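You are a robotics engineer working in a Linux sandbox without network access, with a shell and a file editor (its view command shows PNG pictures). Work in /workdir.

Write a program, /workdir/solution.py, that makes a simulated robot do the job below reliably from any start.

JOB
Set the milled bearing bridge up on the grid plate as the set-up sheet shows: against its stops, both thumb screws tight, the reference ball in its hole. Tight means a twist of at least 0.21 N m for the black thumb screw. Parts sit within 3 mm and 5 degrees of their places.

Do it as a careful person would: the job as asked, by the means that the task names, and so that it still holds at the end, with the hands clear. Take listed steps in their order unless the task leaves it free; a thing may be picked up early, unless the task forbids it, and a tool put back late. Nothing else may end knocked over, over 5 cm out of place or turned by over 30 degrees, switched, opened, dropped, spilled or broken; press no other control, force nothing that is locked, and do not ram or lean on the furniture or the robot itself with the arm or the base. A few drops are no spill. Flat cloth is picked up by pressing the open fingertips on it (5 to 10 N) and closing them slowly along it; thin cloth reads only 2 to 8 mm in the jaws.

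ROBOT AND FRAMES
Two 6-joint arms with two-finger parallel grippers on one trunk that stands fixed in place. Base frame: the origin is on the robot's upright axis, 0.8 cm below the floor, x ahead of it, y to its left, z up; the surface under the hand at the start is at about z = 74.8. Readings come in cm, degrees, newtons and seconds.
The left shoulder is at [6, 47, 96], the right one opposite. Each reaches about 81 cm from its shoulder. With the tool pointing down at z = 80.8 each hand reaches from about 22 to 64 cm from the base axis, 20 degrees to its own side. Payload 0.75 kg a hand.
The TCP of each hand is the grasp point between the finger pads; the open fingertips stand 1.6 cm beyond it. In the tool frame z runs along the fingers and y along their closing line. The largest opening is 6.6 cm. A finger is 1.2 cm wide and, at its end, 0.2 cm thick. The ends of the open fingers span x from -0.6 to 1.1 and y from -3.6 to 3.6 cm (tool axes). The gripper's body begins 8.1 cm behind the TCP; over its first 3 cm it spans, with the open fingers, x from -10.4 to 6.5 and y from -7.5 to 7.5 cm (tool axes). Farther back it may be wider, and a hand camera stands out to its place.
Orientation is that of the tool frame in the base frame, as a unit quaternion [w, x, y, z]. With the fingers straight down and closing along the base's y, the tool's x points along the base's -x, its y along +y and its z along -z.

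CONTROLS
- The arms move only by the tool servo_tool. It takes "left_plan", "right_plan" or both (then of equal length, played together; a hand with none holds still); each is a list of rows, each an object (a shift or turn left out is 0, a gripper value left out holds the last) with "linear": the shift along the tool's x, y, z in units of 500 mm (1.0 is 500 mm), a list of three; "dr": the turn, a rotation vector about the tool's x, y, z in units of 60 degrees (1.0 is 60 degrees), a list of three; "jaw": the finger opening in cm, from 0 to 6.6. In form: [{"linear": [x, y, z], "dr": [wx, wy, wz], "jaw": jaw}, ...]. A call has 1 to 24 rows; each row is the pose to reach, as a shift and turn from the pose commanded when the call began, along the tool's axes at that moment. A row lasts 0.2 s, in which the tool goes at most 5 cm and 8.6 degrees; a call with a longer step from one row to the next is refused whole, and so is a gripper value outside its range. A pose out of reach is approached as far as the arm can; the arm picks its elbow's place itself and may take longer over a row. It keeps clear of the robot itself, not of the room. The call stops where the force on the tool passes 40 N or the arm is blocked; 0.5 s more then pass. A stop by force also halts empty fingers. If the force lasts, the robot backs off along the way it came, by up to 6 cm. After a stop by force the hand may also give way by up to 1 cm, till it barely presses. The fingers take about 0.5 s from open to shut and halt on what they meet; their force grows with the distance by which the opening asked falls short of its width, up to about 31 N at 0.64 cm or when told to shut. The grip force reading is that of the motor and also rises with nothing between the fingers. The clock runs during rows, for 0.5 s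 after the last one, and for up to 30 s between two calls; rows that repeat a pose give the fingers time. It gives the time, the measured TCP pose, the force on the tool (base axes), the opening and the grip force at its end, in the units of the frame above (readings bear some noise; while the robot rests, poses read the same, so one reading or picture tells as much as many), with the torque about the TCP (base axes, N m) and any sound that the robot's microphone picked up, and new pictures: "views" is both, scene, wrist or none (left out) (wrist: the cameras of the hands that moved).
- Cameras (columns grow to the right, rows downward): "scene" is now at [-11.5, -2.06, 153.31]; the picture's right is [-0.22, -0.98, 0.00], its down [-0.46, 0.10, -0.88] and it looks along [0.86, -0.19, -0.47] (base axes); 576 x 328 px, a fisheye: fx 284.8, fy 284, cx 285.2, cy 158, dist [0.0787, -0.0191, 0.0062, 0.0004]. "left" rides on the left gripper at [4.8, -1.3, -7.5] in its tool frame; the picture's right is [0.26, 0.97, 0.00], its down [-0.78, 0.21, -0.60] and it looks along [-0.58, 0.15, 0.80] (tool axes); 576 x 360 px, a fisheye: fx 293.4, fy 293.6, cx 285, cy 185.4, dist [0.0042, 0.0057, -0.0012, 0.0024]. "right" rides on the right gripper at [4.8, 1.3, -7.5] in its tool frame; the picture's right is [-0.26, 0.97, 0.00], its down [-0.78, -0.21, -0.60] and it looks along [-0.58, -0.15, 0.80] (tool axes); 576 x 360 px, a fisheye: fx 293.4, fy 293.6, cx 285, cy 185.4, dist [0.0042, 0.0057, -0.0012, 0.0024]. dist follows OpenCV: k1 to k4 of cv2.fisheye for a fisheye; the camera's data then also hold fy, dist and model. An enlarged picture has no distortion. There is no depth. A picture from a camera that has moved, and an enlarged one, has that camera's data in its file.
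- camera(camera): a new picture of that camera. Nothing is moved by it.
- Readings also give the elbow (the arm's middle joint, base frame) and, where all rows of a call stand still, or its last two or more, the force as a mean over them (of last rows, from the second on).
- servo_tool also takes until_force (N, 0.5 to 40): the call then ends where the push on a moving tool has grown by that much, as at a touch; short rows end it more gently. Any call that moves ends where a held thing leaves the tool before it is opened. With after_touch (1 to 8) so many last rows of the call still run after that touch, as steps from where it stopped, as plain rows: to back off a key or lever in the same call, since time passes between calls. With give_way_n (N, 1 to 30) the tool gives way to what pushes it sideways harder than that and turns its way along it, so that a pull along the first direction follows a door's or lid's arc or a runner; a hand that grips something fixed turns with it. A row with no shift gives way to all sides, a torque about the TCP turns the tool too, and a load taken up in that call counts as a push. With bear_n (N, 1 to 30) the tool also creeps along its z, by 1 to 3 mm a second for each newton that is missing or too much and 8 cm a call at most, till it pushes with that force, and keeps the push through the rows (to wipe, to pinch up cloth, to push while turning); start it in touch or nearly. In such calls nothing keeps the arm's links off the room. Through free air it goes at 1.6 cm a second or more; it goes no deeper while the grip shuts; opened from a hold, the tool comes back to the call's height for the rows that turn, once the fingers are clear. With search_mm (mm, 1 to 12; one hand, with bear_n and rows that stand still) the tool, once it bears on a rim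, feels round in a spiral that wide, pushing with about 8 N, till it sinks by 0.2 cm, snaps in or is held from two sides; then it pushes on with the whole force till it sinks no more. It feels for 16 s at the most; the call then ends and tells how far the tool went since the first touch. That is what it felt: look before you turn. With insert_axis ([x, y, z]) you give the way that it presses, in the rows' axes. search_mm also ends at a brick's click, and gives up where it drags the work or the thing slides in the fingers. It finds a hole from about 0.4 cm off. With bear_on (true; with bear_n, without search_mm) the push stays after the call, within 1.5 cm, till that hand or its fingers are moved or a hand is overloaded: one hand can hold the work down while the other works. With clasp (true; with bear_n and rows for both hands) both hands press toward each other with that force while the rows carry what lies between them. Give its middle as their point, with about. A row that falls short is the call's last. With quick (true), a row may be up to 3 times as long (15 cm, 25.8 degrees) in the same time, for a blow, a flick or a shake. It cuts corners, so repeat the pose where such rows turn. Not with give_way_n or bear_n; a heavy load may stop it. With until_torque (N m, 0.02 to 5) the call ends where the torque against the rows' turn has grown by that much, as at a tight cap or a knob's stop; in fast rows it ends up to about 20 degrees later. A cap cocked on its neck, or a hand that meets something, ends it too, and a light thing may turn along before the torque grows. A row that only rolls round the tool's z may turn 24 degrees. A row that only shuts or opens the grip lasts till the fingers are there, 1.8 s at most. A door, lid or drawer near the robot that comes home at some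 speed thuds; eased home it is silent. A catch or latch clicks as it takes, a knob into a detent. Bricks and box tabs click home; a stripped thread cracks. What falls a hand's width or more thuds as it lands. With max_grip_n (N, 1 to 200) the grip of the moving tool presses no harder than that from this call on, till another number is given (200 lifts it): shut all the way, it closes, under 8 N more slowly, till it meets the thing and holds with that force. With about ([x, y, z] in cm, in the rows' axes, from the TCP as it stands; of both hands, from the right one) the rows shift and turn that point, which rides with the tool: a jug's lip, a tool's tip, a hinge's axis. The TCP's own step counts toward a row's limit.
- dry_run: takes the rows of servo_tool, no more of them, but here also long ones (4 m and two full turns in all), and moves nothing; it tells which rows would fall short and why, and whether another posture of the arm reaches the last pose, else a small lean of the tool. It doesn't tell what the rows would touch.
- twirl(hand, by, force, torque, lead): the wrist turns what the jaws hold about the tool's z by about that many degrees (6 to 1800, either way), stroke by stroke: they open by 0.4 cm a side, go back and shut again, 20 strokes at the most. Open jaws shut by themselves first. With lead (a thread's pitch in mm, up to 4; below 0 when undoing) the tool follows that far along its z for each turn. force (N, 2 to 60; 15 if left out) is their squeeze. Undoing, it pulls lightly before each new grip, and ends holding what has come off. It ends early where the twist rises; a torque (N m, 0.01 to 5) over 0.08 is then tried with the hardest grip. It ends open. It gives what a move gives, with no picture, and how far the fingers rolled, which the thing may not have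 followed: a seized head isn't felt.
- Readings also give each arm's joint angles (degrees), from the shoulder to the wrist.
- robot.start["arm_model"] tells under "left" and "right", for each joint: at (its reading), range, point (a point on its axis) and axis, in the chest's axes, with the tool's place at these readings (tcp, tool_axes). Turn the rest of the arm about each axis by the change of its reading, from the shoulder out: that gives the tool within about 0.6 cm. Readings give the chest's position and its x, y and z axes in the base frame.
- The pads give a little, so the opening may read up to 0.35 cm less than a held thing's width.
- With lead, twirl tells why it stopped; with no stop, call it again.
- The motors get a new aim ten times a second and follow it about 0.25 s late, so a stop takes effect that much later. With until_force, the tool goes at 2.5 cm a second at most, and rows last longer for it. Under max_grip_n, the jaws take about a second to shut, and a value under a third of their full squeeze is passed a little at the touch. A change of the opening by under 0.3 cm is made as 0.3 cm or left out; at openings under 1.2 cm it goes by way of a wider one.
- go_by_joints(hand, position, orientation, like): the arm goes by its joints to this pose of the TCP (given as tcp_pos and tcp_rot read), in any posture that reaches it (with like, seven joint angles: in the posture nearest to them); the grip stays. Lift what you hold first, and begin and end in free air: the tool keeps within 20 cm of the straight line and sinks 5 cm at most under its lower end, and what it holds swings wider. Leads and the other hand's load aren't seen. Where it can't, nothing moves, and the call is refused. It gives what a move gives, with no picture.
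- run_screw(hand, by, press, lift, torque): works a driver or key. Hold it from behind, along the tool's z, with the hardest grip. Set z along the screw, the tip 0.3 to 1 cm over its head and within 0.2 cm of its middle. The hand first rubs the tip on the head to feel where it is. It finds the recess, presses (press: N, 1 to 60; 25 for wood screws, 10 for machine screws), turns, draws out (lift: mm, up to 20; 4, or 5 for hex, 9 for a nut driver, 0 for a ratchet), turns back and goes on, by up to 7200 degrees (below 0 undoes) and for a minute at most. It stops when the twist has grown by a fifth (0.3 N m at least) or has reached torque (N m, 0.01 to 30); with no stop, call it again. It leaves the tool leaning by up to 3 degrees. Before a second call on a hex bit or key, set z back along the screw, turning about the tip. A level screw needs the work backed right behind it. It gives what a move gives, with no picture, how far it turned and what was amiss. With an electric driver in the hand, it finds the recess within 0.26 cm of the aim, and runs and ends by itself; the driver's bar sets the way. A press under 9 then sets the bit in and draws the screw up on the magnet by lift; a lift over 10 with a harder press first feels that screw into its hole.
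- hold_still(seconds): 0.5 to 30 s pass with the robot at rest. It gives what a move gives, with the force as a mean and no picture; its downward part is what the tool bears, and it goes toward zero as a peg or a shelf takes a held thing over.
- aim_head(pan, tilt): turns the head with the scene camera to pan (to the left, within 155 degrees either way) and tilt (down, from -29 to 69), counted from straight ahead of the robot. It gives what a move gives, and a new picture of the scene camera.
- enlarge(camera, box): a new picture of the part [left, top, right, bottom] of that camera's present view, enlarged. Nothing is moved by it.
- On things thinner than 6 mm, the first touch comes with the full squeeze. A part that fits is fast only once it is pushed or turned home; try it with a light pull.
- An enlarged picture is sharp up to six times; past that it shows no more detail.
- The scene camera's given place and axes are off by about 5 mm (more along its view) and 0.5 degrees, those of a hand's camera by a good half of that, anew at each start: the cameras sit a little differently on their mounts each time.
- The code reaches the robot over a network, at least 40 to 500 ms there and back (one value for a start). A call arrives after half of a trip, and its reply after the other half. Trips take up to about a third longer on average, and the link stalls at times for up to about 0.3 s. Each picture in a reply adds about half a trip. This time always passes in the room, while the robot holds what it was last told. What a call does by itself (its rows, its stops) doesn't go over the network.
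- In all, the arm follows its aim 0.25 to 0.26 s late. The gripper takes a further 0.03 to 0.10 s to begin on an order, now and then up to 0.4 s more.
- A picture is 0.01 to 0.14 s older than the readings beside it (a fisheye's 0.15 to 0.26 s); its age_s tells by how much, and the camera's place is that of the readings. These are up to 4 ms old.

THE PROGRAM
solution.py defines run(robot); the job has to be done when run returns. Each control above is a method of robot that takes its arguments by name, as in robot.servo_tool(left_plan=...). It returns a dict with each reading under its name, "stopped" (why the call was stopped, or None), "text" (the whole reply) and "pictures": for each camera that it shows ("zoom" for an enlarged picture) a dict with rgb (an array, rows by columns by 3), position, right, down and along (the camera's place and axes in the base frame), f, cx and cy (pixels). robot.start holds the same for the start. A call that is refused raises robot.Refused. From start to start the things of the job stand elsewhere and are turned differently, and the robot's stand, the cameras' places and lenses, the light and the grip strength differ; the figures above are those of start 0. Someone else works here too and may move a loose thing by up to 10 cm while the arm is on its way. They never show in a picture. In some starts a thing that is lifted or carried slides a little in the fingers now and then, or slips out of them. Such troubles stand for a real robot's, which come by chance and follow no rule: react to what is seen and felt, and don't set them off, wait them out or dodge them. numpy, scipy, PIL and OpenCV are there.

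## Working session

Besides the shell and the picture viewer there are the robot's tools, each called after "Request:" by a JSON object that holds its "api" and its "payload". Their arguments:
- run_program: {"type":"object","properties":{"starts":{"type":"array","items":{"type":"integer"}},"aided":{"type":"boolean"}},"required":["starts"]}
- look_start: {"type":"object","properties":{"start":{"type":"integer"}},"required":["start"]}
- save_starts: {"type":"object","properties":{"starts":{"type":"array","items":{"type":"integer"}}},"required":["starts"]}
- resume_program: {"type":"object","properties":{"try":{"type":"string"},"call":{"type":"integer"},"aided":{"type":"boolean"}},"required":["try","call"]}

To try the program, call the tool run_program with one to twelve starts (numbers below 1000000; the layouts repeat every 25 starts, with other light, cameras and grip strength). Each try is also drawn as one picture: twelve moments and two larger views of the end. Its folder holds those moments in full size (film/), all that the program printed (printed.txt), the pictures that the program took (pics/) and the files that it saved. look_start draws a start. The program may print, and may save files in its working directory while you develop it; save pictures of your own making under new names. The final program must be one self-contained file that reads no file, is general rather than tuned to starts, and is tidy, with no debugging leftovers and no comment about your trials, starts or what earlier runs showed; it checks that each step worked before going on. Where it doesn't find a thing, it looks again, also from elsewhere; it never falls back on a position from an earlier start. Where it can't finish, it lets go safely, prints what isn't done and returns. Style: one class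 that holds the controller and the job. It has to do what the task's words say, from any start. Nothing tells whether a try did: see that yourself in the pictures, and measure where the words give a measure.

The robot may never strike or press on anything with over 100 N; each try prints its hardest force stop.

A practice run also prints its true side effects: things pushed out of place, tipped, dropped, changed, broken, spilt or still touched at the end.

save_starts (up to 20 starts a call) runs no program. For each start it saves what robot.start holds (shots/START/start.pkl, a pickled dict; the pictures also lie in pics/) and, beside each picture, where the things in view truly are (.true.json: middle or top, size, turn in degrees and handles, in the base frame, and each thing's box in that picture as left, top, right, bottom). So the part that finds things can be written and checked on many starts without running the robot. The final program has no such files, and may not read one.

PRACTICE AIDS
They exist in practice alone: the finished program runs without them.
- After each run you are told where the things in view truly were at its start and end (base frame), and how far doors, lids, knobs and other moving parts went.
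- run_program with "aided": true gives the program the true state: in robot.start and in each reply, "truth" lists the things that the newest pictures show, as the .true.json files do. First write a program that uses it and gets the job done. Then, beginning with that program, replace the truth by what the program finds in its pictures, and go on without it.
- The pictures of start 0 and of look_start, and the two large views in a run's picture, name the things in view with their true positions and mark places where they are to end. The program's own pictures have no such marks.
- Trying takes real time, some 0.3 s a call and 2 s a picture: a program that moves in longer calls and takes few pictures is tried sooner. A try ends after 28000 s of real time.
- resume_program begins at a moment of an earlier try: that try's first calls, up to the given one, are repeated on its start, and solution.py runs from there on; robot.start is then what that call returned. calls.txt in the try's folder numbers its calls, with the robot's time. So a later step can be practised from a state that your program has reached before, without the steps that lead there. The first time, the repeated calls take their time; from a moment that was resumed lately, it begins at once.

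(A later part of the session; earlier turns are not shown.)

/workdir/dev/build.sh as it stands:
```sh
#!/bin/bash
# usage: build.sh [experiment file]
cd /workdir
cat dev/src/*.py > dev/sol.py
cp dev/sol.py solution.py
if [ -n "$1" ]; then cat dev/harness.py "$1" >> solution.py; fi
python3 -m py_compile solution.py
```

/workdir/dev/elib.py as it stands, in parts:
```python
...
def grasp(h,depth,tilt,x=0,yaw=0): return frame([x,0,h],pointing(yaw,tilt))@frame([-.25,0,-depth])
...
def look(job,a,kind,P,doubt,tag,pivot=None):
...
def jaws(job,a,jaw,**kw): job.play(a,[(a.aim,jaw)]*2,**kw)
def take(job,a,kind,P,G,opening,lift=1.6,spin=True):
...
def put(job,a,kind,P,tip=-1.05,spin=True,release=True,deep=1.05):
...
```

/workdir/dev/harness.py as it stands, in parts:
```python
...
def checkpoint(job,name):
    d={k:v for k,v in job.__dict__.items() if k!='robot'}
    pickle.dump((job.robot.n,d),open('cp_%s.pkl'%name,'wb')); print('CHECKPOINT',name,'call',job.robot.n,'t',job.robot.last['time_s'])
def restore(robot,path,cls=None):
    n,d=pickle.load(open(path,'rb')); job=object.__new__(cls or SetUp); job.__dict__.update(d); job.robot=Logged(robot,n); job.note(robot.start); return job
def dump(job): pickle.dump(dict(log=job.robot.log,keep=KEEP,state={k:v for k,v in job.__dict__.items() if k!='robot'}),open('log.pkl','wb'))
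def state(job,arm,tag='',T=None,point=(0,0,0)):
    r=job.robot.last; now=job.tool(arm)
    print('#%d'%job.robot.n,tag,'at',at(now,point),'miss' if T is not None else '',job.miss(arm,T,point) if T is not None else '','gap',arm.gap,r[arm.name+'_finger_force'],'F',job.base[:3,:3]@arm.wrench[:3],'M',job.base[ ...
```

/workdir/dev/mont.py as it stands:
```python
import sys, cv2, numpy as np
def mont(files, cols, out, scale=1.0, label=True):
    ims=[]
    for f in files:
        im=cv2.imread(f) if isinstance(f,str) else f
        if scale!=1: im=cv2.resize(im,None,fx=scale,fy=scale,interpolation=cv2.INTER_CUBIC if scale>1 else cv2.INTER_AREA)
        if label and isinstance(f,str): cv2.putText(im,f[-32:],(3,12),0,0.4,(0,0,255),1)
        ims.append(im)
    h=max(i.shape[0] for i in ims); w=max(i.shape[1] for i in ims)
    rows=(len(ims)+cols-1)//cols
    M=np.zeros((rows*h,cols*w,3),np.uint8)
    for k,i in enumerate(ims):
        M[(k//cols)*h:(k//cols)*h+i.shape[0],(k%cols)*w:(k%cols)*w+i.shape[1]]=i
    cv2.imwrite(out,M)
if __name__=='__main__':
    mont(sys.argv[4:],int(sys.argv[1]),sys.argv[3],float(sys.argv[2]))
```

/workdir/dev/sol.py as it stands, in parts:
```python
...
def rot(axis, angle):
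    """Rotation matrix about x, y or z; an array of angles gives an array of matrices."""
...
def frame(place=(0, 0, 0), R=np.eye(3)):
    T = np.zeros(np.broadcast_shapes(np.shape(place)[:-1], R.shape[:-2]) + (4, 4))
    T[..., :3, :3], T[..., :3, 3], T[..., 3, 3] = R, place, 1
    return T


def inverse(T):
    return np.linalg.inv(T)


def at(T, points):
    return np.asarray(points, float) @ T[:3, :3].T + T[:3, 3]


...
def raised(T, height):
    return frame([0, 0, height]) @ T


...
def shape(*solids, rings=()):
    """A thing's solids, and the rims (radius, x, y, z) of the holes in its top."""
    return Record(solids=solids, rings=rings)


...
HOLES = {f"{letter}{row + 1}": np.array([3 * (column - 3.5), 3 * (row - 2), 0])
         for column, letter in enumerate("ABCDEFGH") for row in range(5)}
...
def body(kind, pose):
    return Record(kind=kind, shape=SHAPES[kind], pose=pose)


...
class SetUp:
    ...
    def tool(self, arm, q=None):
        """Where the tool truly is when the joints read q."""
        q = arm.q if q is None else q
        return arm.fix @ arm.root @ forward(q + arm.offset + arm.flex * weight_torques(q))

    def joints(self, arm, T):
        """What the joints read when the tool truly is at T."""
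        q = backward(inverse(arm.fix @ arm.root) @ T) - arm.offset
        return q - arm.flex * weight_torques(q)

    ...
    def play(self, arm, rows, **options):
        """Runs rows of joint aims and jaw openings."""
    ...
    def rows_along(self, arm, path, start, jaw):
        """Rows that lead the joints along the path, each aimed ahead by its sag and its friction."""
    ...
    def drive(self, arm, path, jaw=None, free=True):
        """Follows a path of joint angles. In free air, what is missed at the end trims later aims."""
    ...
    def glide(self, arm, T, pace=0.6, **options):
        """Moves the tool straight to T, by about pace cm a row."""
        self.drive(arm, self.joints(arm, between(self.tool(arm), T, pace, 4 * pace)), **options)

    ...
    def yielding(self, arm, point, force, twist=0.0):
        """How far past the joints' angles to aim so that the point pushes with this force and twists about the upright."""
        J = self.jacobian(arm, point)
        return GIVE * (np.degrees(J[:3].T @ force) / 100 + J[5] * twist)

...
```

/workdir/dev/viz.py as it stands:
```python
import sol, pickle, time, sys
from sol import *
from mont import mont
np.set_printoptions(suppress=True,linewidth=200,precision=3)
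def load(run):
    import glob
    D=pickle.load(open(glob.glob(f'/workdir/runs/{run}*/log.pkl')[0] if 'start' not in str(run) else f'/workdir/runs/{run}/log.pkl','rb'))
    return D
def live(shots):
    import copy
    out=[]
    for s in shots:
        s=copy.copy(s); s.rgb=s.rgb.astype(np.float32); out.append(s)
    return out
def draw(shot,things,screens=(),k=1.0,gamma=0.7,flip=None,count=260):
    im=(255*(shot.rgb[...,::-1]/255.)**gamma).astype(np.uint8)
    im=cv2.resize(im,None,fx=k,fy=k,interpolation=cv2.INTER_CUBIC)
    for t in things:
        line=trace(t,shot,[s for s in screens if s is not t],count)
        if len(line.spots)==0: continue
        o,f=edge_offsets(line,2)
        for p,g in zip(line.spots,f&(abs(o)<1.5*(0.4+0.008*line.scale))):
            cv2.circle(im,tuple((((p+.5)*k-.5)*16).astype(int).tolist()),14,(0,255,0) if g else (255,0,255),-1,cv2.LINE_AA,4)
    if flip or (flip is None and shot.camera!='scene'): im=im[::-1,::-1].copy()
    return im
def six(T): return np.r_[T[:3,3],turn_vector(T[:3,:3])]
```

```bash
cd /workdir; head -56 runs/011_start1/printed.txt | cut -c1-150; cat > dev/show.py <<'E'
from viz import *
D=load(sys.argv[1]); K=[k for k in D['keep'] if 'pose' in k]
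sel=eval(sys.argv[2]) if len(sys.argv)>2 else range(len(K))
which=int(sys.argv[3]) if len(sys.argv)>3 else -1
sc=float(sys.argv[4]) if len(sys.argv)>4 else 0.66
ims=[]
for i in sel:
    k=K[i]; s=live(k['shots'])[which]; im=draw(s,[body(k['kind'],k['pose'])],k.get('screens',()),k=sc,count=120)
    cv2.putText(im,f"{i} #{k['n']} {k['tag']}",(3,14),0,0.5,(0,0,255),1); ims.append(im)
mont(ims,min(len(ims),int(1920/ims[0].shape[1])),'/tmp/m.png')
E
python3 dev/show.py 011 "[1,2,3,4,5,7,8,9,10,11,13,14,15,16,17]"
```

```text
   spin -35.0 comfort 12.878712681415205 [-18.3   37.29 104.83 -78.78  28.88 115.91]
#38 hover at [-25.61  -3.66   2.89] miss [-0.05  0.1  -0.14 -0.01  0.23 -0.06] gap 3.0 0.1 F [-4.37 -7.72  6.  ] M [-0.14 -0.09 -0.27] aim-q [-0.09 -0
#39 down at [-25.59  -3.58   1.71] miss [-0.07  0.02  0.04  0.04 -0.12  0.47] gap 3.0 0.0 F [-4.45 -9.13  6.1 ] M [-0.16 -0.09 -0.29] aim-q [-0.08 -0.
#45 settled at [-25.67  -3.66   1.69] miss [ 0.02  0.1   0.06 -0.02 -0.34 -0.07] gap 3.0 0.0 F [-3.9 -9.6  5.9] M [0.15 0.2  0.11] aim-q [-0.06 -0.25 
   look open support pose [-25.35  -3.5   -0.33] d [ 0.11 -0.04 -0.06] [0. 0. 0.] share 0.65
#48 shut at [-25.63  -3.58   1.77] miss [ 0.1   0.02 -0.08 -0.16 -0.28  0.06] gap 1.47 32.9 F [-3.2  -7.16  3.2 ] M [ 0.02 -0.05  0.04] aim-q [-0.08 -
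   look shut support pose [-25.29  -3.42  -0.29] d [0.08 0.06 0.04] [-0.44  0.45  0.  ] share 0.60
#51 lifted at [-25.6   -3.64   3.47] miss [-0.03  0.06 -0.1  -0.07  0.23  0.2 ] gap 1.44 33.3 F [ 4.86 10.89 -9.5 ] M [0.11 0.11 0.3 ] aim-q [-0.11 -1
#52 high at [-25.54  -3.57  10.57] miss [-0.1  -0.02 -0.2  -0.09  0.39 -0.02] gap 1.44 33.4 F [ 0.77  0.51 -8.4 ] M [ 0.18 -0.01  0.3 ] aim-q [-0.09 -
   look high support pose [-25.19  -3.39   8.51] d [-0.    0.02 -0.  ] [ 0.5   0.15 -0.  ] share 0.73
   spin 10.0 comfort 8.08052841281824 [-43.79  57.92  59.94  18.21  24.25 -25.07]
#56 hover at [-4.46  0.01  0.93] miss [-0.04 -0.01  0.07  0.06 -0.24  0.01] gap 1.44 32.9 F [-14.25 -11.05   5.1 ] M [-0.26  0.19  0.13] aim-q [-0.15 
   grid 25 0.17 shift [ 0.03 -0.01  0.06] [-0.09 -0.02 -0.3 ]
   look hover support pose [-4.43  0.02  2.03] d [ 0.02  0.01 -0.01] [ 0.22 -0.08 -0.  ] share 0.69
#59 near at [-4.53 -0.04  0.23] miss [ 0.03  0.04  0.07 -0.14  0.2  -0.09] gap 1.44 33.1 F [4.57 2.76 2.7 ] M [-0.23  0.19  0.15] aim-q [-0.05 -0.38 -
#64 settled at [-4.48 -0.01  0.26] miss [-0.02  0.01  0.04 -0.19  0.1  -0.13] gap 1.44 33.1 F [-11.37  -8.88   4.1 ] M [-0.02 -0.21  0.02] aim-q [-0.0
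#65 in at [-4.46  0.02 -0.9 ] miss [-0.04 -0.02 -0.15 -0.26  0.16 -0.1 ] gap 1.44 32.7 F [-9.5  -6.79  5.8 ] M [-0.2   0.18  0.12] aim-q [ 0.   -0.25 
#66 push4 at [-4.47  0.04 -1.08] miss [-0.03 -0.04  0.03 -0.05 -0.23 -0.09] gap 1.44 32.7 F [-7.53 -6.33 10.6 ] M [0.1  0.22 0.11] aim-q [ 0.    0.17 
#67 push8 at [-4.46  0.05 -1.08] miss [-0.04 -0.05  0.03 -0.13 -0.14 -0.2 ] gap 1.44 32.8 F [ 5.25  5.8  13.5 ] M [-0.14  0.22  0.13] aim-q [ 0.03  0.
#68 push0 at [-4.44  0.05 -1.07] miss [-0.06 -0.05  0.02  0.03 -0.06 -0.26] gap 1.44 32.4 F [-5.85 -3.31  4.7 ] M [-0.22  0.2   0.1 ] aim-q [ 0.   -0.
   grid 18 0.36 shift [0.   0.03 0.02] [ 0.07 -0.02  0.09]
   look in support pose [-4.47  0.02  0.03] d [-0.06 -0.01  0.02] [-0.1 -0.   0. ] share 0.56
#71 open at [-4.5   0.12 -1.02] miss [-0.   -0.12 -0.03 -0.15 -0.27 -0.33] gap 2.46 0.0 F [3.21 3.13 0.1 ] M [-0.12  0.07  0.05] aim-q [-0.   -0.67 -0
   grid 27 0.18 shift [-0.01 -0.02 -0.01] [-0.06  0.01  0.06]
   look after support pose [-4.5   0.    0.01] d [ 0.   -0.    0.01] [ 0.08 -0.22  0.  ] share 0.72
   spin -30.0 comfort 12.631884707125725 [ -13.9    32.85  115.   -102.3    28.63  135.96]
#77 hover at [-29.56  -3.55   3.96] miss [-0.16  0.    0.03  0.31  0.07  0.11] gap 2.46 0.0 F [-2.45 -4.33  6.  ] M [0.05 0.31 0.09] aim-q [ 0.27 -0.4
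#78 down at [-29.63  -3.45   3.24] miss [-0.09 -0.1  -0.25 -0.14  0.21  0.06] gap 2.46 0.1 F [0.64 0.32 4.3 ] M [-0.05 -0.24 -0.26] aim-q [ 0.24 -0.12
#83 settled at [-29.71  -3.57   2.95] miss [-0.01  0.02  0.04  0.11  0.29 -0.11] gap 2.46 0.1 F [ 3.96 10.09 -8.4 ] M [ 0.01 -0.04 -0.16] aim-q [ 0.28
   look open pin pose [-29.65  -3.37  -0.31] d [ 0.11  0.13 -0.01] [ 0.  0. -0.] share 0.41
#86 shut at [-29.77  -3.59   2.98] miss [ 0.09  0.21  0.01  0.23 -0.13 -0.1 ] gap 1.05 32.9 F [ 2.83  6.6  -3.5 ] M [-0.04 -0.3  -0.05] aim-q [ 0.34 -
   look shut pin pose [-29.53  -3.41  -0.29] d [ 0.08 -0.09  0.02] [ 0.26 -1.7  -0.  ] share 0.69
#89 lifted at [-29.78  -3.44   4.69] miss [ 0.01 -0.16 -0.11 -0.3   0.06  0.03] gap 1.05 32.5 F [ 5.82  9.66 -9.9 ] M [-0.06 -0.21 -0.06] aim-q [ 0.15
#90 high at [-29.77  -3.85  11.39] miss [ 0.    0.26  0.18  0.03 -0.09  0.02] gap 1.05 33.0 F [-0.46  0.36 -7.3 ] M [0.13 0.14 0.31] aim-q [ 0.   -1.6
   look high pin pose [-29.6   -3.72   8.14] d [-0.08 -0.01  0.01] [-0.22  2.26  0.  ] share 0.78
   spin 10.0 comfort 5.959503271278134 [-42.06  60.    55.76  23.09  21.96 -29.76]
#94 hover at [-4.51  3.12  1.07] miss [ 0.01 -0.12 -0.07 -0.36  0.02 -0.01] gap 1.05 32.6 F [-7.32 -6.25  3.4 ] M [-0.07  0.31  0.05] aim-q [-0.12 -0.
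   grid 21 0.14 shift [0.02 0.01 0.02] [-0.09 -0.01 -0.15]
   look hover pin pose [-4.48  3.15  2.12] d [ 0.02 -0.   -0.01] [-0.04 -0.02  0.  ] share 0.80
#97 near at [-4.69  2.99  0.03] miss [ 0.19  0.01  0.27  0.08 -0.08 -0.06] gap 1.05 32.9 F [4.52 4.79 3.4 ] M [-0.23  0.17  0.16] aim-q [-0.22 -0.57 -
#99 settled at [-4.5   2.97  0.32] miss [ 0.    0.03 -0.02  0.22 -0.02  0.21] gap 1.05 33.1 F [-15.3  -12.23   4.5 ] M [ 0.22 -0.19 -0.15] aim-q [-0.1
#100 in at [-4.44  3.04 -0.89] miss [-0.06 -0.04 -0.16 -0.07 -0.16  0.01] gap 1.05 33.4 F [-3.78 -2.05  4.3 ] M [-0.2   0.07  0.08] aim-q [-0.13 -0.6 
#101 push4 at [-4.43  3.07 -1.04] miss [-0.07 -0.07 -0.01 -0.15 -0.35 -0.08] gap 1.05 33.4 F [-16.05 -12.54  12.7 ] M [-0.07 -0.14 -0.03] aim-q [-0.06
#102 push8 at [-4.41  3.08 -1.04] miss [-0.09 -0.08 -0.01  0.13 -0.32 -0.16] gap 1.05 32.9 F [-9.27 -7.43 15.6 ] M [ 0.26 -0.17 -0.17] aim-q [-0.11  0
#103 push0 at [-4.38  3.14 -1.04] miss [-0.12 -0.14 -0.01 -0.26 -0.24  0.09] gap 1.05 33.1 F [-3.38 -2.1   3.8 ] M [-0.1   0.05  0.03] aim-q [-0.12 -1
   grid 16 0.11 shift [-0.  0. -0.] [-0.11  0.06 -0.01]
   look in pin pose [-4.42  3.11  0.03] d [-0.05  0.01  0.02] [ 0.38  0.16 -0.  ] share 0.70
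#106 open at [-4.41  3.18 -1.01] miss [-0.09 -0.18 -0.04 -0.05 -0.34  0.34] gap 2.07 0.0 F [-2.9  -1.46  0.2 ] M [-0.1  -0.08  0.02] aim-q [-0.24 -1. 
   grid 17 0.09 shift [-0.01 -0.02 -0.  ] [ 0.14 -0.   -0.04]
   look after pin pose [-4.49  3.02 -0.  ] d [ 0.02  0.01 -0.  ] [-0.05  0.38  0.  ] share 0.81
   spin 30.0 comfort 12.474274218456006 [-38.12  41.12  92.05  70.76  28.47 -97.62]
#112 hover at [-21.38   1.7    5.71] miss [ 0.12 -0.17 -0.13 -0.14 -0.18 -0.29] gap 3.87 0.1 F [-4.87 -6.05  4.8 ] M [-0.01  0.16  0.31] aim-q [ 0.14 
#113 down at [-21.29   1.39   4.38] miss [ 0.04  0.13  0.2  -0.15 -0.55 -0.17] gap 3.87 0.0 F [0.17 0.58 4.6 ] M [-0.03  0.19  0.26] aim-q [ 0.09 -0.7
#119 settled at [-21.4    1.54   4.45] miss [ 0.14 -0.01  0.12  0.32 -0.04  0.19] gap 3.87 0.1 F [-9.32 -7.82  4.3 ] M [ 0.   -0.16 -0.27] aim-q [-0.3
   look open ball pose [-21.24   1.52  -0.24] d [ 0.17 -0.02  0.06] [0. 0. 0.] share 0.75
#122 shut at [-21.34   1.52   4.52] miss [ 0.12  0.18  0.12  0.46 -0.02  0.07] gap 2.13 32.9 F [-7.59 -6.83  4.1 ] M [-0.07 -0.26 -0.2 ] aim-q [-0.24 
```

View /tmp/m.png

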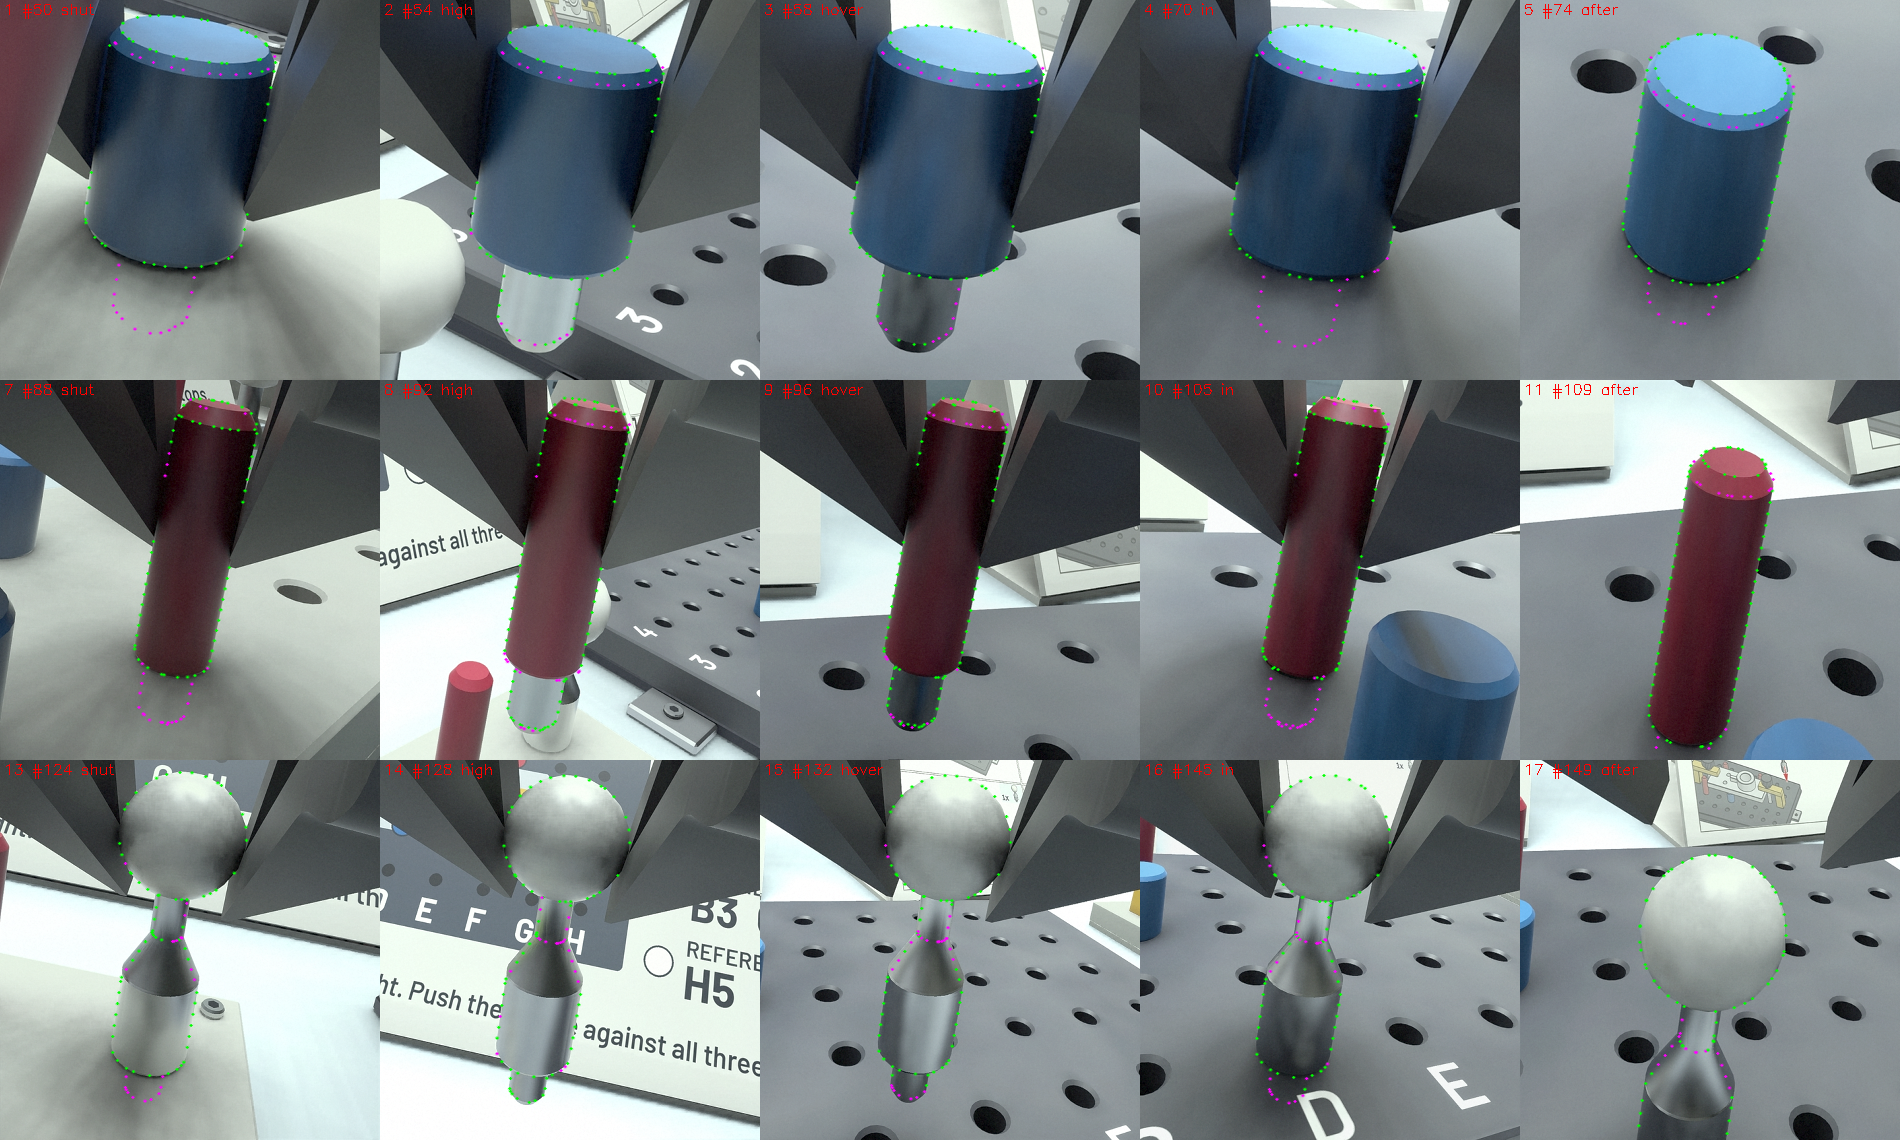

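```bash
cd /workdir && cat dev/elib.py > dev/e3.py; cat >> dev/e3.py <<'E'
def truth(job,name):
    r=job.robot.last['truth']; r=r['things'] if isinstance(r,dict) else r
    for t in r:
        if name in t['name']: print('   TRUE',t['name'],at(job.base,t['centre']),{k:v for k,v in t.items() if k not in('name','centre','box','size')})
def run(robot):
    job=restore(robot,'/workdir/runs/010_start1/cp_cal.pkl'); L,R=job.arms
    try:
        take(job,R,'screw',frame([34.95,.28,3.7]),grasp(1.2,.2,30),4.2)
        P=put(job,R,'screw',frame(HOLES['G2']+[0,0,4.6]),tip=-5,release=False,deep=0.4)
        a=R; G=inverse(a.held); pt=at(a.held,[0,0,1.2]); P=frame(np.r_[HOLES['G2'][:2],(job.tool(a)@a.held)[2,3]],P[:3,:3])
        checkpoint(job,'screw')
        def arc(a0,a1): return job.joints(a,P@frame(R=rot('z',np.linspace(a0,a1,int(abs(a1-a0)/6)+2)[1:]))@G)
        now=0
        for k in range(14):
            push=job.yielding(a,pt,np.array([0,0,-3.]))
            rows=[(a.aim,0)]+[(q+push,j) for q,j in job.rows_along(a,arc(now,-45),a.q,0)]
            job.play(a,rows); state(job,a,'turned %d'%k,P@frame(R=rot('z',-45))@G,pt)
            jaws(job,a,3.8)
            job.drive(a,arc(-45,25)); now=25
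            if k%2==0:
                Q=look(job,a,'screw',P,[.1,.1,.2,2,2,0],'turn'); P[2,3]=Q[2,3]; truth(job,'screw')
        job.glide(a,raised(job.tool(a),6)); a.held=None
        B=frame([30.2,-13.2,-2.1],rot('z',-6.6))
        take(job,R,'bridge',B,grasp(2.6,.6,32,2.2,125),5.8,spin=False)
        put(job,R,'bridge',frame([30,-20,-2.1],rot('z',-6.6)),tip=0,spin=False,deep=0)
    except Exception: print(traceback.format_exc())
    dump(job)
E
dev/build.sh dev/e3.py
```

```text
(no output)
```

Request:
{"api": "resume_program", "payload": {"try": "runs/010_start1", "call": 36, "aided": true}}

```text
start 1: the program ran to its end; ended at 340 s after 124 calls; force stops 0; side effects: none; picture: runs/012_start1/film.png
truly, at the start (base frame, cm): blue support middle [49.4, 29.9, 75.6], turned -83.0 degrees; red stop pin middle [49.9, 25.8, 76.6], turned -83.0 degrees; blue support middle [50.5, 21.6, 75.6], turned -83.0 degrees; red stop pin middle [54.2, 30.5, 76.6], turned -83.0 degrees; blue support middle [54.7, 26.4, 75.6], turned -83.0 degrees; red stop pin middle [55.2, 22.2, 76.6], turned -83.0 degrees; reference ball middle [55.7, 18.0, 77.6], turned -83.0 degrees; milled bearing bridge middle [47.7, -35.0, 75.0], turned -89.0 degrees; yellow clamp middle [60.3, -26.6, 76.7], turned -83.0 degrees; yellow clamp middle [65.6, -25.9, 76.7], turned -83.0 degrees; black thumb screw middle [61.7, -37.8, 77.5], turned -83.0 degrees; black thumb screw middle [67.0, -37.2, 77.5], turned -83.0 degrees; set-up sheet middle [76.9, 23.3, 86.6], turned -83.0 degrees
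truly, at the end (base frame, cm): reference ball middle [55.7, 18.0, 77.6], turned -83.0 degrees; milled bearing bridge middle [40.8, -35.5, 75.0], turned -88.0 degrees; yellow clamp middle [60.3, -26.6, 76.7], turned -83.0 degrees; yellow clamp middle [65.6, -25.9, 76.7], turned -83.0 degrees; black thumb screw middle [54.9, -11.0, 77.4], turned 103.0 degrees; black thumb screw middle [67.0, -37.2, 77.5], turned -83.0 degrees; leaflet middle [84.5, -24.0, 86.6], turned -73.0 degrees
32 shut at [ 32.39 -13.57   1.13] miss [ 0.05  0.03  0.01 -0.69 -0.21 -0.14] gap 4.35 33.1 F [-0.11  4.04  3.1 ] M [-0.24 -0.01  0.16] aim-q [ 0.13 -0.33 -0.16 -1.91 -0.35  1.91]
   look shut bridge pose [ 30.23 -13.15  -2.12] d [ 0.03  0.04 -0.02] [ 0.96 -0.73 -0.  ] share 0.50
#135 lifted at [ 32.29 -13.84   2.45] miss [ 0.1   0.27  0.28  0.56  0.05 -0.17] gap 4.35 32.9 F [  1.96  10.24 -12.1 ] M [-0.05  0.15  0.03] aim-q [-0.07 -1.97 -0.13  0.52  0.24 -0.49]
#136 high at [ 32.33 -13.87   9.42] miss [ 0.06  0.3   0.31  0.66  0.03 -0.54] gap 4.35 34.0 F [ -1.37   1.98 -12.3 ] M [ 0.26 -0.2  -0.26] aim-q [ 0.11 -1.84 -0.78  0.31 -0.32  0.19]
   look high bridge pose [ 30.19 -13.52   6.19] d [ 0.03 -0.01  0.02] [-0.75  0.69 -0.  ] share 0.61
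#140 hover at [ 30.1  -20.25  -1.31] miss [-0.1   0.25  0.21  0.36  0.15  0.07] gap 4.35 33.0 F [-0.63 -7.58  2.3 ] M [-0.08 -0.27 -0.13] aim-q [ 0.32 -0.4  -0.73  0.58  0.11 -0.08]
   look hover bridge pose [ 30.17 -20.28  -1.27] d [ 0.07 -0.02  0.03] [ 0.07 -0.03 -0.  ] share 0.61
#143 near at [ 30.12 -20.05  -1.87] miss [-0.12  0.05  0.07  0.25  0.34  0.13] gap 4.35 33.4 F [-0.22 -6.72  5.9 ] M [-0.16 -0.35 -0.01] aim-q [ 0.25 -0.35 -0.59  0.82  0.57 -0.41]
#149 settled at [ 30.04 -20.06  -1.84] miss [-0.04  0.06  0.04  0.38  0.28 -0.02] gap 4.35 32.7 F [-1.62 -1.72  0.9 ] M [-0.14 -0.21 -0.14] aim-q [-0.05 -0.27  0.08  1.05  0.69 -0.92]
#150 in at [ 29.91 -19.99  -2.05] miss [ 0.09 -0.01 -0.05 -0.37  0.07 -0.41] gap 4.35 32.9 F [-0.77  1.1   4.9 ] M [-0.17 -0.45 -0.01] aim-q [-0.12 -0.22 -0.06  0.1   0.35  0.37]
#151 push4 at [ 29.93 -19.92  -2.05] miss [ 0.07 -0.08 -0.05 -0.55 -0.02 -0.14] gap 4.35 33.1 F [ 0.65 -0.48 11.5 ] M [-0.33 -0.23  0.15] aim-q [-0.1   0.13  0.13 -1.15 -0.27  1.12]
#152 push8 at [ 29.93 -19.96  -2.05] miss [ 0.07 -0.04 -0.05 -0.43 -0.06  0.05] gap 4.35 33.1 F [ 0.61 -0.78 12.5 ] M [0.25 0.37 0.23] aim-q [-0.14  0.61  0.33 -1.29 -0.63  0.76]
#153 push0 at [ 29.95 -20.07  -2.04] miss [ 0.05  0.07 -0.06 -0.26 -0.04 -0.84] gap 4.35 32.8 F [0.12 0.99 0.7 ] M [ 0.16 -0.39 -0.16] aim-q [ 0.21 -0.21 -0.04  1.7   0.14 -0.61]
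   look in bridge pose [ 29.95 -20.07  -2.05] d [ 0.01 -0.   -0.01] [ 0.67 -0.93 -0.  ] share 0.54
#156 open at [ 30.07 -19.91  -2.02] miss [-0.07 -0.09 -0.08 -0.35 -0.31  0.13] gap 5.34 0.1 F [-0.01  3.22  1.5 ] M [-0.13 -0.26  0.07] aim-q [ 0.34 -0.28 -0.01  0.48  0.08 -0.26]
   look after bridge pose [ 29.79 -20.1   -1.99] d [-0.19 -0.12  0.11] [ 0.58 -0.36  0.  ] share 0.55
```

```bash
cd /workdir; cut -c1-165 runs/012_start1/printed.txt | head -90;  python3 dev/show.py 012 "[1,2,3,4,5,6,7,8,11,12,13,14,15,16,17]"
```

```text
   spin -25.0 comfort 14.314650640119726 [ 15.29  38.77  87.47 -31.55  30.31  49.94]
#38 hover at [35.26  0.31  6.27] miss [-0.26  0.08 -0.07  0.22 -0.05  0.22] gap 4.2 0.1 F [-1.08  2.65  5.  ] M [-0.29 -0.03 -0.22] aim-q [-0.03 -0.15 -0.12 -0.57 -0
#39 down at [35.06  0.4   5.23] miss [-0.07 -0.01 -0.03 -0.    0.17  0.3 ] gap 4.2 0.5 F [-0.07 -2.21  7.3 ] M [-0.3  -0.1  -0.28] aim-q [ 0.04 -0.24  0.02 -0.05 -0.
#43 settled at [35.02  0.4   5.22] miss [-0.03 -0.01 -0.02  0.34  0.04 -0.07] gap 4.17 0.1 F [ 2.41 -5.84  4.7 ] M [ 0.3  -0.07  0.25] aim-q [ 0.02 -0.28  0.21  0.34
   look open screw pose [35.1   0.48  3.55] d [ 0.24 -0.06 -0.15] [0. 0. 0.] share 0.48
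#46 shut at [35.2   0.34  5.21] miss [-0.06  0.25 -0.16  0.55 -0.14  0.36] gap 2.67 32.8 F [ 1.09 -5.07  8.2 ] M [ 0.09 -0.04  0.04] aim-q [ 0.23 -0.26  0.26 -0.07 -
   look shut screw pose [35.23  0.44  3.56] d [ 0.01 -0.14  0.01] [1.98 1.14 0.  ] share 0.50
#49 lifted at [35.14  0.23  6.51] miss [ 0.06  0.11  0.3   0.33 -0.26 -0.1 ] gap 2.67 33.2 F [-0.29  2.55 -9.8 ] M [0.27 0.01 0.18] aim-q [ 0.09 -2.23 -0.83 -0.18  0
#50 high at [35.15  0.16 13.46] miss [ 0.05  0.19  0.35  0.57 -0.11  0.25] gap 2.67 33.2 F [ 0.02  1.81 -8.7 ] M [ 0.29 -0.05  0.15] aim-q [-0.01 -2.18 -0.94  0.18 -
   look high screw pose [35.17  0.24 11.82] d [-0.    0.    0.01] [-0.01 -1.8  -0.  ] share 0.73
   spin 0.0 comfort 15.997332661670558 [37.98 43.37 75.75 -6.75 32.    1.41]
#54 hover at [ 7.51 -3.11  1.03] miss [-0.01  0.11 -0.03  0.21 -0.22  0.74] gap 2.67 32.5 F [ 0.97 -1.93  4.6 ] M [-0.28 -0.08 -0.06] aim-q [ 0.04 -0.35 -0.22  0.21 
   grid 25 0.12 shift [0.01 0.02 0.05] [0.04 0.05 0.02]
   look hover screw pose [ 7.53 -3.07  6.07] d [ 0.  0. -0.] [ 0.09 -0.04  0.  ] share 0.81
#57 near at [ 7.49 -2.98  0.3 ] miss [ 0.01 -0.02 -0.    0.07 -0.08  0.08] gap 2.67 32.7 F [  8.19 -13.7    1.9 ] M [0.35 0.11 0.04] aim-q [ 0.1  -0.45 -0.56 -0.   -
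#57 settled at [ 7.49 -2.98  0.3 ] miss [ 0.01 -0.02 -0.    0.07 -0.08  0.08] gap 2.67 32.7 F [  8.19 -13.7    1.9 ] M [0.35 0.11 0.04] aim-q [ 0.1  -0.45 -0.56 -0. 
#58 in at [ 7.37 -2.85 -0.38] miss [ 0.13 -0.15 -0.02 -0.39 -0.37  0.02] gap 2.67 33.3 F [-0.56  1.98  4.  ] M [-0.3  -0.12 -0.04] aim-q [ 0.07 -0.45 -0.26 -0.08  0.
#59 push4 at [ 7.59 -3.27 -1.34] miss [-0.09  0.27  0.94  0.64  0.35 -0.55] gap 2.64 32.9 F [-1.13  2.25  3.9 ] M [-0.18 -0.23  0.02] aim-q [ 0.11 -0.56  0.17 -0.41 
#60 push8 at [ 7.65 -3.32 -1.45] miss [-0.15  0.32  1.05  0.82  0.25  0.05] gap 2.64 32.8 F [-1.44  1.39  8.1 ] M [ 0.01 -0.06  0.09] aim-q [ 0.11  0.1   0.5  -0.13 
#61 push0 at [ 7.65 -3.31 -1.46] miss [-0.15  0.31  1.06  0.64  0.44 -0.37] gap 2.64 33.0 F [-1.48  2.7  -2.4 ] M [-0.   -0.1   0.03] aim-q [ 0.08 -1.34 -0.42 -0.15 
   grid 18 0.14 shift [ 0.   -0.01 -0.  ] [ 0.04  0.04 -0.01]
   look in screw pose [ 7.6  -3.21  3.54] d [ 0.06 -0.01 -0.  ] [-0.42 -6.23 -0.  ] share 0.66
CHECKPOINT screw call 63 t 144.2
#64 turned 0 at [ 7.43 -2.99  4.71] miss [ 0.07 -0.01  0.04 -0.06  0.47 -1.01] gap 2.64 33.5 F [  8.95 -12.48   8.2 ] M [0.05 0.31 0.11] aim-q [-0.03  0.06 -0.46  0.
   grid 14 0.20 shift [-0.01 -0.04  0.  ] [ 0.04  0.05 -0.09]
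   look turn screw pose [ 7.22 -2.95  3.72] d [0.21 0.19 0.18] [-2.85  2.21  0.  ] share 0.54
   TRUE black thumb screw [ 7.09 -2.99  2.1 ] {'yaw': -75.0, 'tilt': 5, 'foot_top_z': [73.8, 81.0]}
   TRUE black thumb screw [34.75  5.71  2.2 ] {'yaw': -83.0, 'tilt': 0, 'foot_top_z': [74.1, 81.0]}
#69 turned 1 at [ 7.38 -3.05  4.72] miss [ 0.12  0.05  0.2   0.15  0.54 -0.65] gap 2.67 32.9 F [  8.34 -11.7    5.5 ] M [0.06 0.35 0.13] aim-q [-0.12 -0.29 -0.17 -0.
#72 turned 2 at [ 7.44 -2.89  5.01] miss [ 0.06 -0.11 -0.09 -0.    0.84 -0.84] gap 2.67 33.1 F [ 10.82 -13.62   8.9 ] M [-0.02  0.25  0.08] aim-q [-0.06 -0.11  0.07 
   grid 15 0.16 shift [-0.   -0.01  0.  ] [-0.21 -0.14  0.08]
   look turn screw pose [ 7.58 -2.73  3.59] d [ 0.2  -0.21 -0.14] [3.16 2.8  0.  ] share 0.56
   TRUE black thumb screw [ 7.31 -2.81  2.1 ] {'yaw': 146.0, 'tilt': 5, 'foot_top_z': [73.8, 81.0]}
   TRUE black thumb screw [34.75  5.71  2.2 ] {'yaw': -83.0, 'tilt': 0, 'foot_top_z': [74.1, 81.0]}
#77 turned 3 at [ 7.43 -2.82  5.08] miss [ 0.07 -0.18 -0.29 -0.64  0.52 -0.7 ] gap 2.64 33.5 F [ 7.77 -8.91  7.3 ] M [0.12 0.36 0.11] aim-q [-0.08  0.5  -0.74  0.3  
#80 turned 4 at [ 7.49 -3.01  4.65] miss [ 0.01  0.01  0.14  0.23  1.13 -0.97] gap 2.64 33.4 F [  9.85 -12.49   5.8 ] M [0.12 0.2  0.16] aim-q [-0.11 -0.26 -0.11 -0.
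   grid 16 0.19 shift [-0.03  0.03  0.01] [0.05 0.11 0.01]
   look turn screw pose [ 7.61 -2.85  3.64] d [ 0.04 -0.19  0.04] [ 2.99 -0.16  0.  ] share 0.52
   TRUE black thumb screw [ 7.21 -2.8   2.1 ] {'yaw': 7.0, 'tilt': 5, 'foot_top_z': [73.9, 81.0]}
   TRUE black thumb screw [34.75  5.71  2.2 ] {'yaw': -83.0, 'tilt': 0, 'foot_top_z': [74.1, 81.0]}
#85 turned 5 at [ 7.32 -3.06  4.87] miss [ 0.18  0.06 -0.03 -0.22  0.32 -0.7 ] gap 2.64 32.9 F [ 8.32 -9.38  4.4 ] M [0.22 0.41 0.14] aim-q [-0.19  0.28 -0.89 -0.12 
#88 turned 6 at [ 7.44 -3.05  4.77] miss [ 0.06  0.05  0.06 -0.11  0.87 -0.56] gap 2.64 33.1 F [  8.88 -11.37   5.5 ] M [0.12 0.29 0.12] aim-q [-0.22  0.01 -0.64  0.
   grid 14 0.16 shift [ 0.03 -0.01 -0.01] [ 0.09  0.02 -0.13]
   look turn screw pose [ 7.45 -2.97  3.56] d [ 0.08  0.05 -0.07] [-0.24  1.5   0.  ] share 0.62
   TRUE black thumb screw [ 7.19 -3.    2.1 ] {'yaw': -133.0, 'tilt': 0, 'foot_top_z': [74.0, 80.9]}
   TRUE black thumb screw [34.75  5.71  2.2 ] {'yaw': -83.0, 'tilt': 0, 'foot_top_z': [74.1, 81.0]}
#93 turned 7 at [ 7.42 -2.98  4.91] miss [ 0.08 -0.02 -0.15 -0.36  0.56 -1.1 ] gap 2.64 32.9 F [  8.52 -12.63   9.  ] M [-0.01  0.29  0.1 ] aim-q [-0.1   0.43 -0.9  
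#96 turned 8 at [ 7.42 -3.04  4.79] miss [ 0.08  0.04 -0.03 -0.14  0.37 -1.01] gap 2.64 32.3 F [  8.44 -11.72   6.6 ] M [0.12 0.41 0.12] aim-q [-0.06  0.4  -1.   -0.
   grid 15 0.21 shift [ 0.    0.05 -0.01] [ 0.07 -0.02  0.3 ]
   look turn screw pose [ 7.42 -2.98  3.54] d [ 0.02  0.09 -0.01] [ 0.23  1.11 -0.  ] share 0.61
   TRUE black thumb screw [ 7.28 -3.11  2.1 ] {'yaw': 89.0, 'tilt': 0, 'foot_top_z': [74.0, 80.9]}
   TRUE black thumb screw [34.75  5.71  2.2 ] {'yaw': -83.0, 'tilt': 0, 'foot_top_z': [74.1, 81.0]}
#101 turned 9 at [ 7.55 -2.92  4.73] miss [-0.05 -0.08  0.01 -0.17  0.67 -1.  ] gap 2.67 33.6 F [  9.28 -11.42   7.3 ] M [0.08 0.22 0.07] aim-q [ 0.04  0.15 -0.68  0
#104 turned 10 at [ 7.3  -3.08  4.72] miss [ 0.2   0.08  0.01  0.01  0.38 -0.95] gap 2.64 33.1 F [  8.71 -11.14   5.5 ] M [0.18 0.31 0.18] aim-q [-0.17  0.18 -0.7  -
   grid 15 0.21 shift [-0.01 -0.05  0.01] [-0.13  0.01 -0.23]
   look turn screw pose [ 7.42 -2.86  3.91] d [ 0.2  -0.03  0.36] [0.27 1.26 0.  ] share 0.53
   TRUE black thumb screw [ 7.11 -2.79  2.1 ] {'yaw': -50.0, 'tilt': 5, 'foot_top_z': [73.9, 81.0]}
   TRUE black thumb screw [34.75  5.71  2.2 ] {'yaw': -83.0, 'tilt': 0, 'foot_top_z': [74.1, 81.0]}
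#109 turned 11 at [ 7.39 -3.21  4.86] miss [ 0.11  0.21  0.25 -0.01  0.21 -0.87] gap 2.67 33.0 F [  9.11 -12.     4.7 ] M [0.11 0.37 0.07] aim-q [-0.14  0.3  -1.29 -
#112 turned 12 at [ 7.41 -3.04  5.08] miss [ 0.09  0.04  0.03  0.03  0.41 -0.84] gap 2.67 33.2 F [  9.84 -10.98   6.  ] M [0.1  0.35 0.12] aim-q [-0.06  0.07 -0.49 -
   grid 14 0.13 shift [-0.02 -0.   -0.01] [-0.06 -0.05 -0.06]
   look turn screw pose [ 7.45 -3.03  3.58] d [-0.    0.04 -0.33] [-0.35  1.4  -0.  ] share 0.57
   TRUE black thumb screw [ 7.19 -3.    2.1 ] {'yaw': 172.0, 'tilt': 0, 'foot_top_z': [74.0, 80.9]}
   TRUE black thumb screw [34.75  5.71  2.2 ] {'yaw': -83.0, 'tilt': 0, 'foot_top_z': [74.1, 81.0]}
#117 turned 13 at [ 7.39 -2.96  5.07] miss [ 0.11 -0.04 -0.29 -0.64  0.51 -0.8 ] gap 2.67 32.5 F [  8.16 -11.48   7.9 ] M [0.03 0.29 0.09] aim-q [-0.19  0.47 -0.99  
#122 hover at [ 32.65 -13.75   2.04] miss [-0.22  0.2   0.1   0.38 -0.01  0.34] gap 5.76 0.0 F [ 1.17 -6.09  5.5 ] M [-0.05  0.27  0.26] aim-q [ 0.16 -0.12 -0.66  0.
#123 down at [ 32.5  -13.52   1.03] miss [-0.06 -0.03  0.11  0.27  0.2   0.16] gap 5.76 0.1 F [ 0.17 -8.48  5.9 ] M [ 0.01  0.16 -0.05] aim-q [ 0.02 -0.32 -0.34  1.4
#129 settled at [ 32.38 -13.53   1.15] miss [ 0.05 -0.01 -0.01 -0.47 -0.15 -0.28] gap 5.76 0.1 F [-0.02  1.51  3.1 ] M [-0.01  0.14  0.2 ] aim-q [ 0.13 -0.33  0.09 -
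   look open bridge pose [ 30.2  -13.19  -2.1 ] d [-0.    0.01  0.  ] [0. 0. 0.] share 0.63
#132 shut at [ 32.39 -13.57   1.13] miss [ 0.05  0.03  0.01 -0.69 -0.21 -0.14] gap 4.35 33.1 F [-0.11  4.04  3.1 ] M [-0.24 -0.01  0.16] aim-q [ 0.13 -0.33 -0.16 -1.
   look shut bridge pose [ 30.23 -13.15  -2.12] d [ 0.03  0.04 -0.02] [ 0.96 -0.73 -0.  ] share 0.50
#135 lifted at [ 32.29 -13.84   2.45] miss [ 0.1   0.27  0.28  0.56  0.05 -0.17] gap 4.35 32.9 F [  1.96  10.24 -12.1 ] M [-0.05  0.15  0.03] aim-q [-0.07 -1.97 -0.1
#136 high at [ 32.33 -13.87   9.42] miss [ 0.06  0.3   0.31  0.66  0.03 -0.54] gap 4.35 34.0 F [ -1.37   1.98 -12.3 ] M [ 0.26 -0.2  -0.26] aim-q [ 0.11 -1.84 -0.78 
   look high bridge pose [ 30.19 -13.52   6.19] d [ 0.03 -0.01  0.02] [-0.75  0.69 -0.  ] share 0.61
#140 hover at [ 30.1  -20.25  -1.31] miss [-0.1   0.25  0.21  0.36  0.15  0.07] gap 4.35 33.0 F [-0.63 -7.58  2.3 ] M [-0.08 -0.27 -0.13] aim-q [ 0.32 -0.4  -0.73  0
   look hover bridge pose [ 30.17 -20.28  -1.27] d [ 0.07 -0.02  0.03] [ 0.07 -0.03 -0.  ] share 0.61
#143 near at [ 30.12 -20.05  -1.87] miss [-0.12  0.05  0.07  0.25  0.34  0.13] gap 4.35 33.4 F [-0.22 -6.72  5.9 ] M [-0.16 -0.35 -0.01] aim-q [ 0.25 -0.35 -0.59  0.
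#149 settled at [ 30.04 -20.06  -1.84] miss [-0.04  0.06  0.04  0.38  0.28 -0.02] gap 4.35 32.7 F [-1.62 -1.72  0.9 ] M [-0.14 -0.21 -0.14] aim-q [-0.05 -0.27  0.08 
#150 in at [ 29.91 -19.99  -2.05] miss [ 0.09 -0.01 -0.05 -0.37  0.07 -0.41] gap 4.35 32.9 F [-0.77  1.1   4.9 ] M [-0.17 -0.45 -0.01] aim-q [-0.12 -0.22 -0.06  0.1 
#151 push4 at [ 29.93 -19.92  -2.05] miss [ 0.07 -0.08 -0.05 -0.55 -0.02 -0.14] gap 4.35 33.1 F [ 0.65 -0.48 11.5 ] M [-0.33 -0.23  0.15] aim-q [-0.1   0.13  0.13 -1
#152 push8 at [ 29.93 -19.96  -2.05] miss [ 0.07 -0.04 -0.05 -0.43 -0.06  0.05] gap 4.35 33.1 F [ 0.61 -0.78 12.5 ] M [0.25 0.37 0.23] aim-q [-0.14  0.61  0.33 -1.29
#153 push0 at [ 29.95 -20.07  -2.04] miss [ 0.05  0.07 -0.06 -0.26 -0.04 -0.84] gap 4.35 32.8 F [0.12 0.99 0.7 ] M [ 0.16 -0.39 -0.16] aim-q [ 0.21 -0.21 -0.04  1.7 
   look in bridge pose [ 29.95 -20.07  -2.05] d [ 0.01 -0.   -0.01] [ 0.67 -0.93 -0.  ] share 0.54
#156 open at [ 30.07 -19.91  -2.02] miss [-0.07 -0.09 -0.08 -0.35 -0.31  0.13] gap 5.34 0.1 F [-0.01  3.22  1.5 ] M [-0.13 -0.26  0.07] aim-q [ 0.34 -0.28 -0.01  0.4
   look after bridge pose [ 29.79 -20.1   -1.99] d [-0.19 -0.12  0.11] [ 0.58 -0.36  0.  ] share 0.55
```

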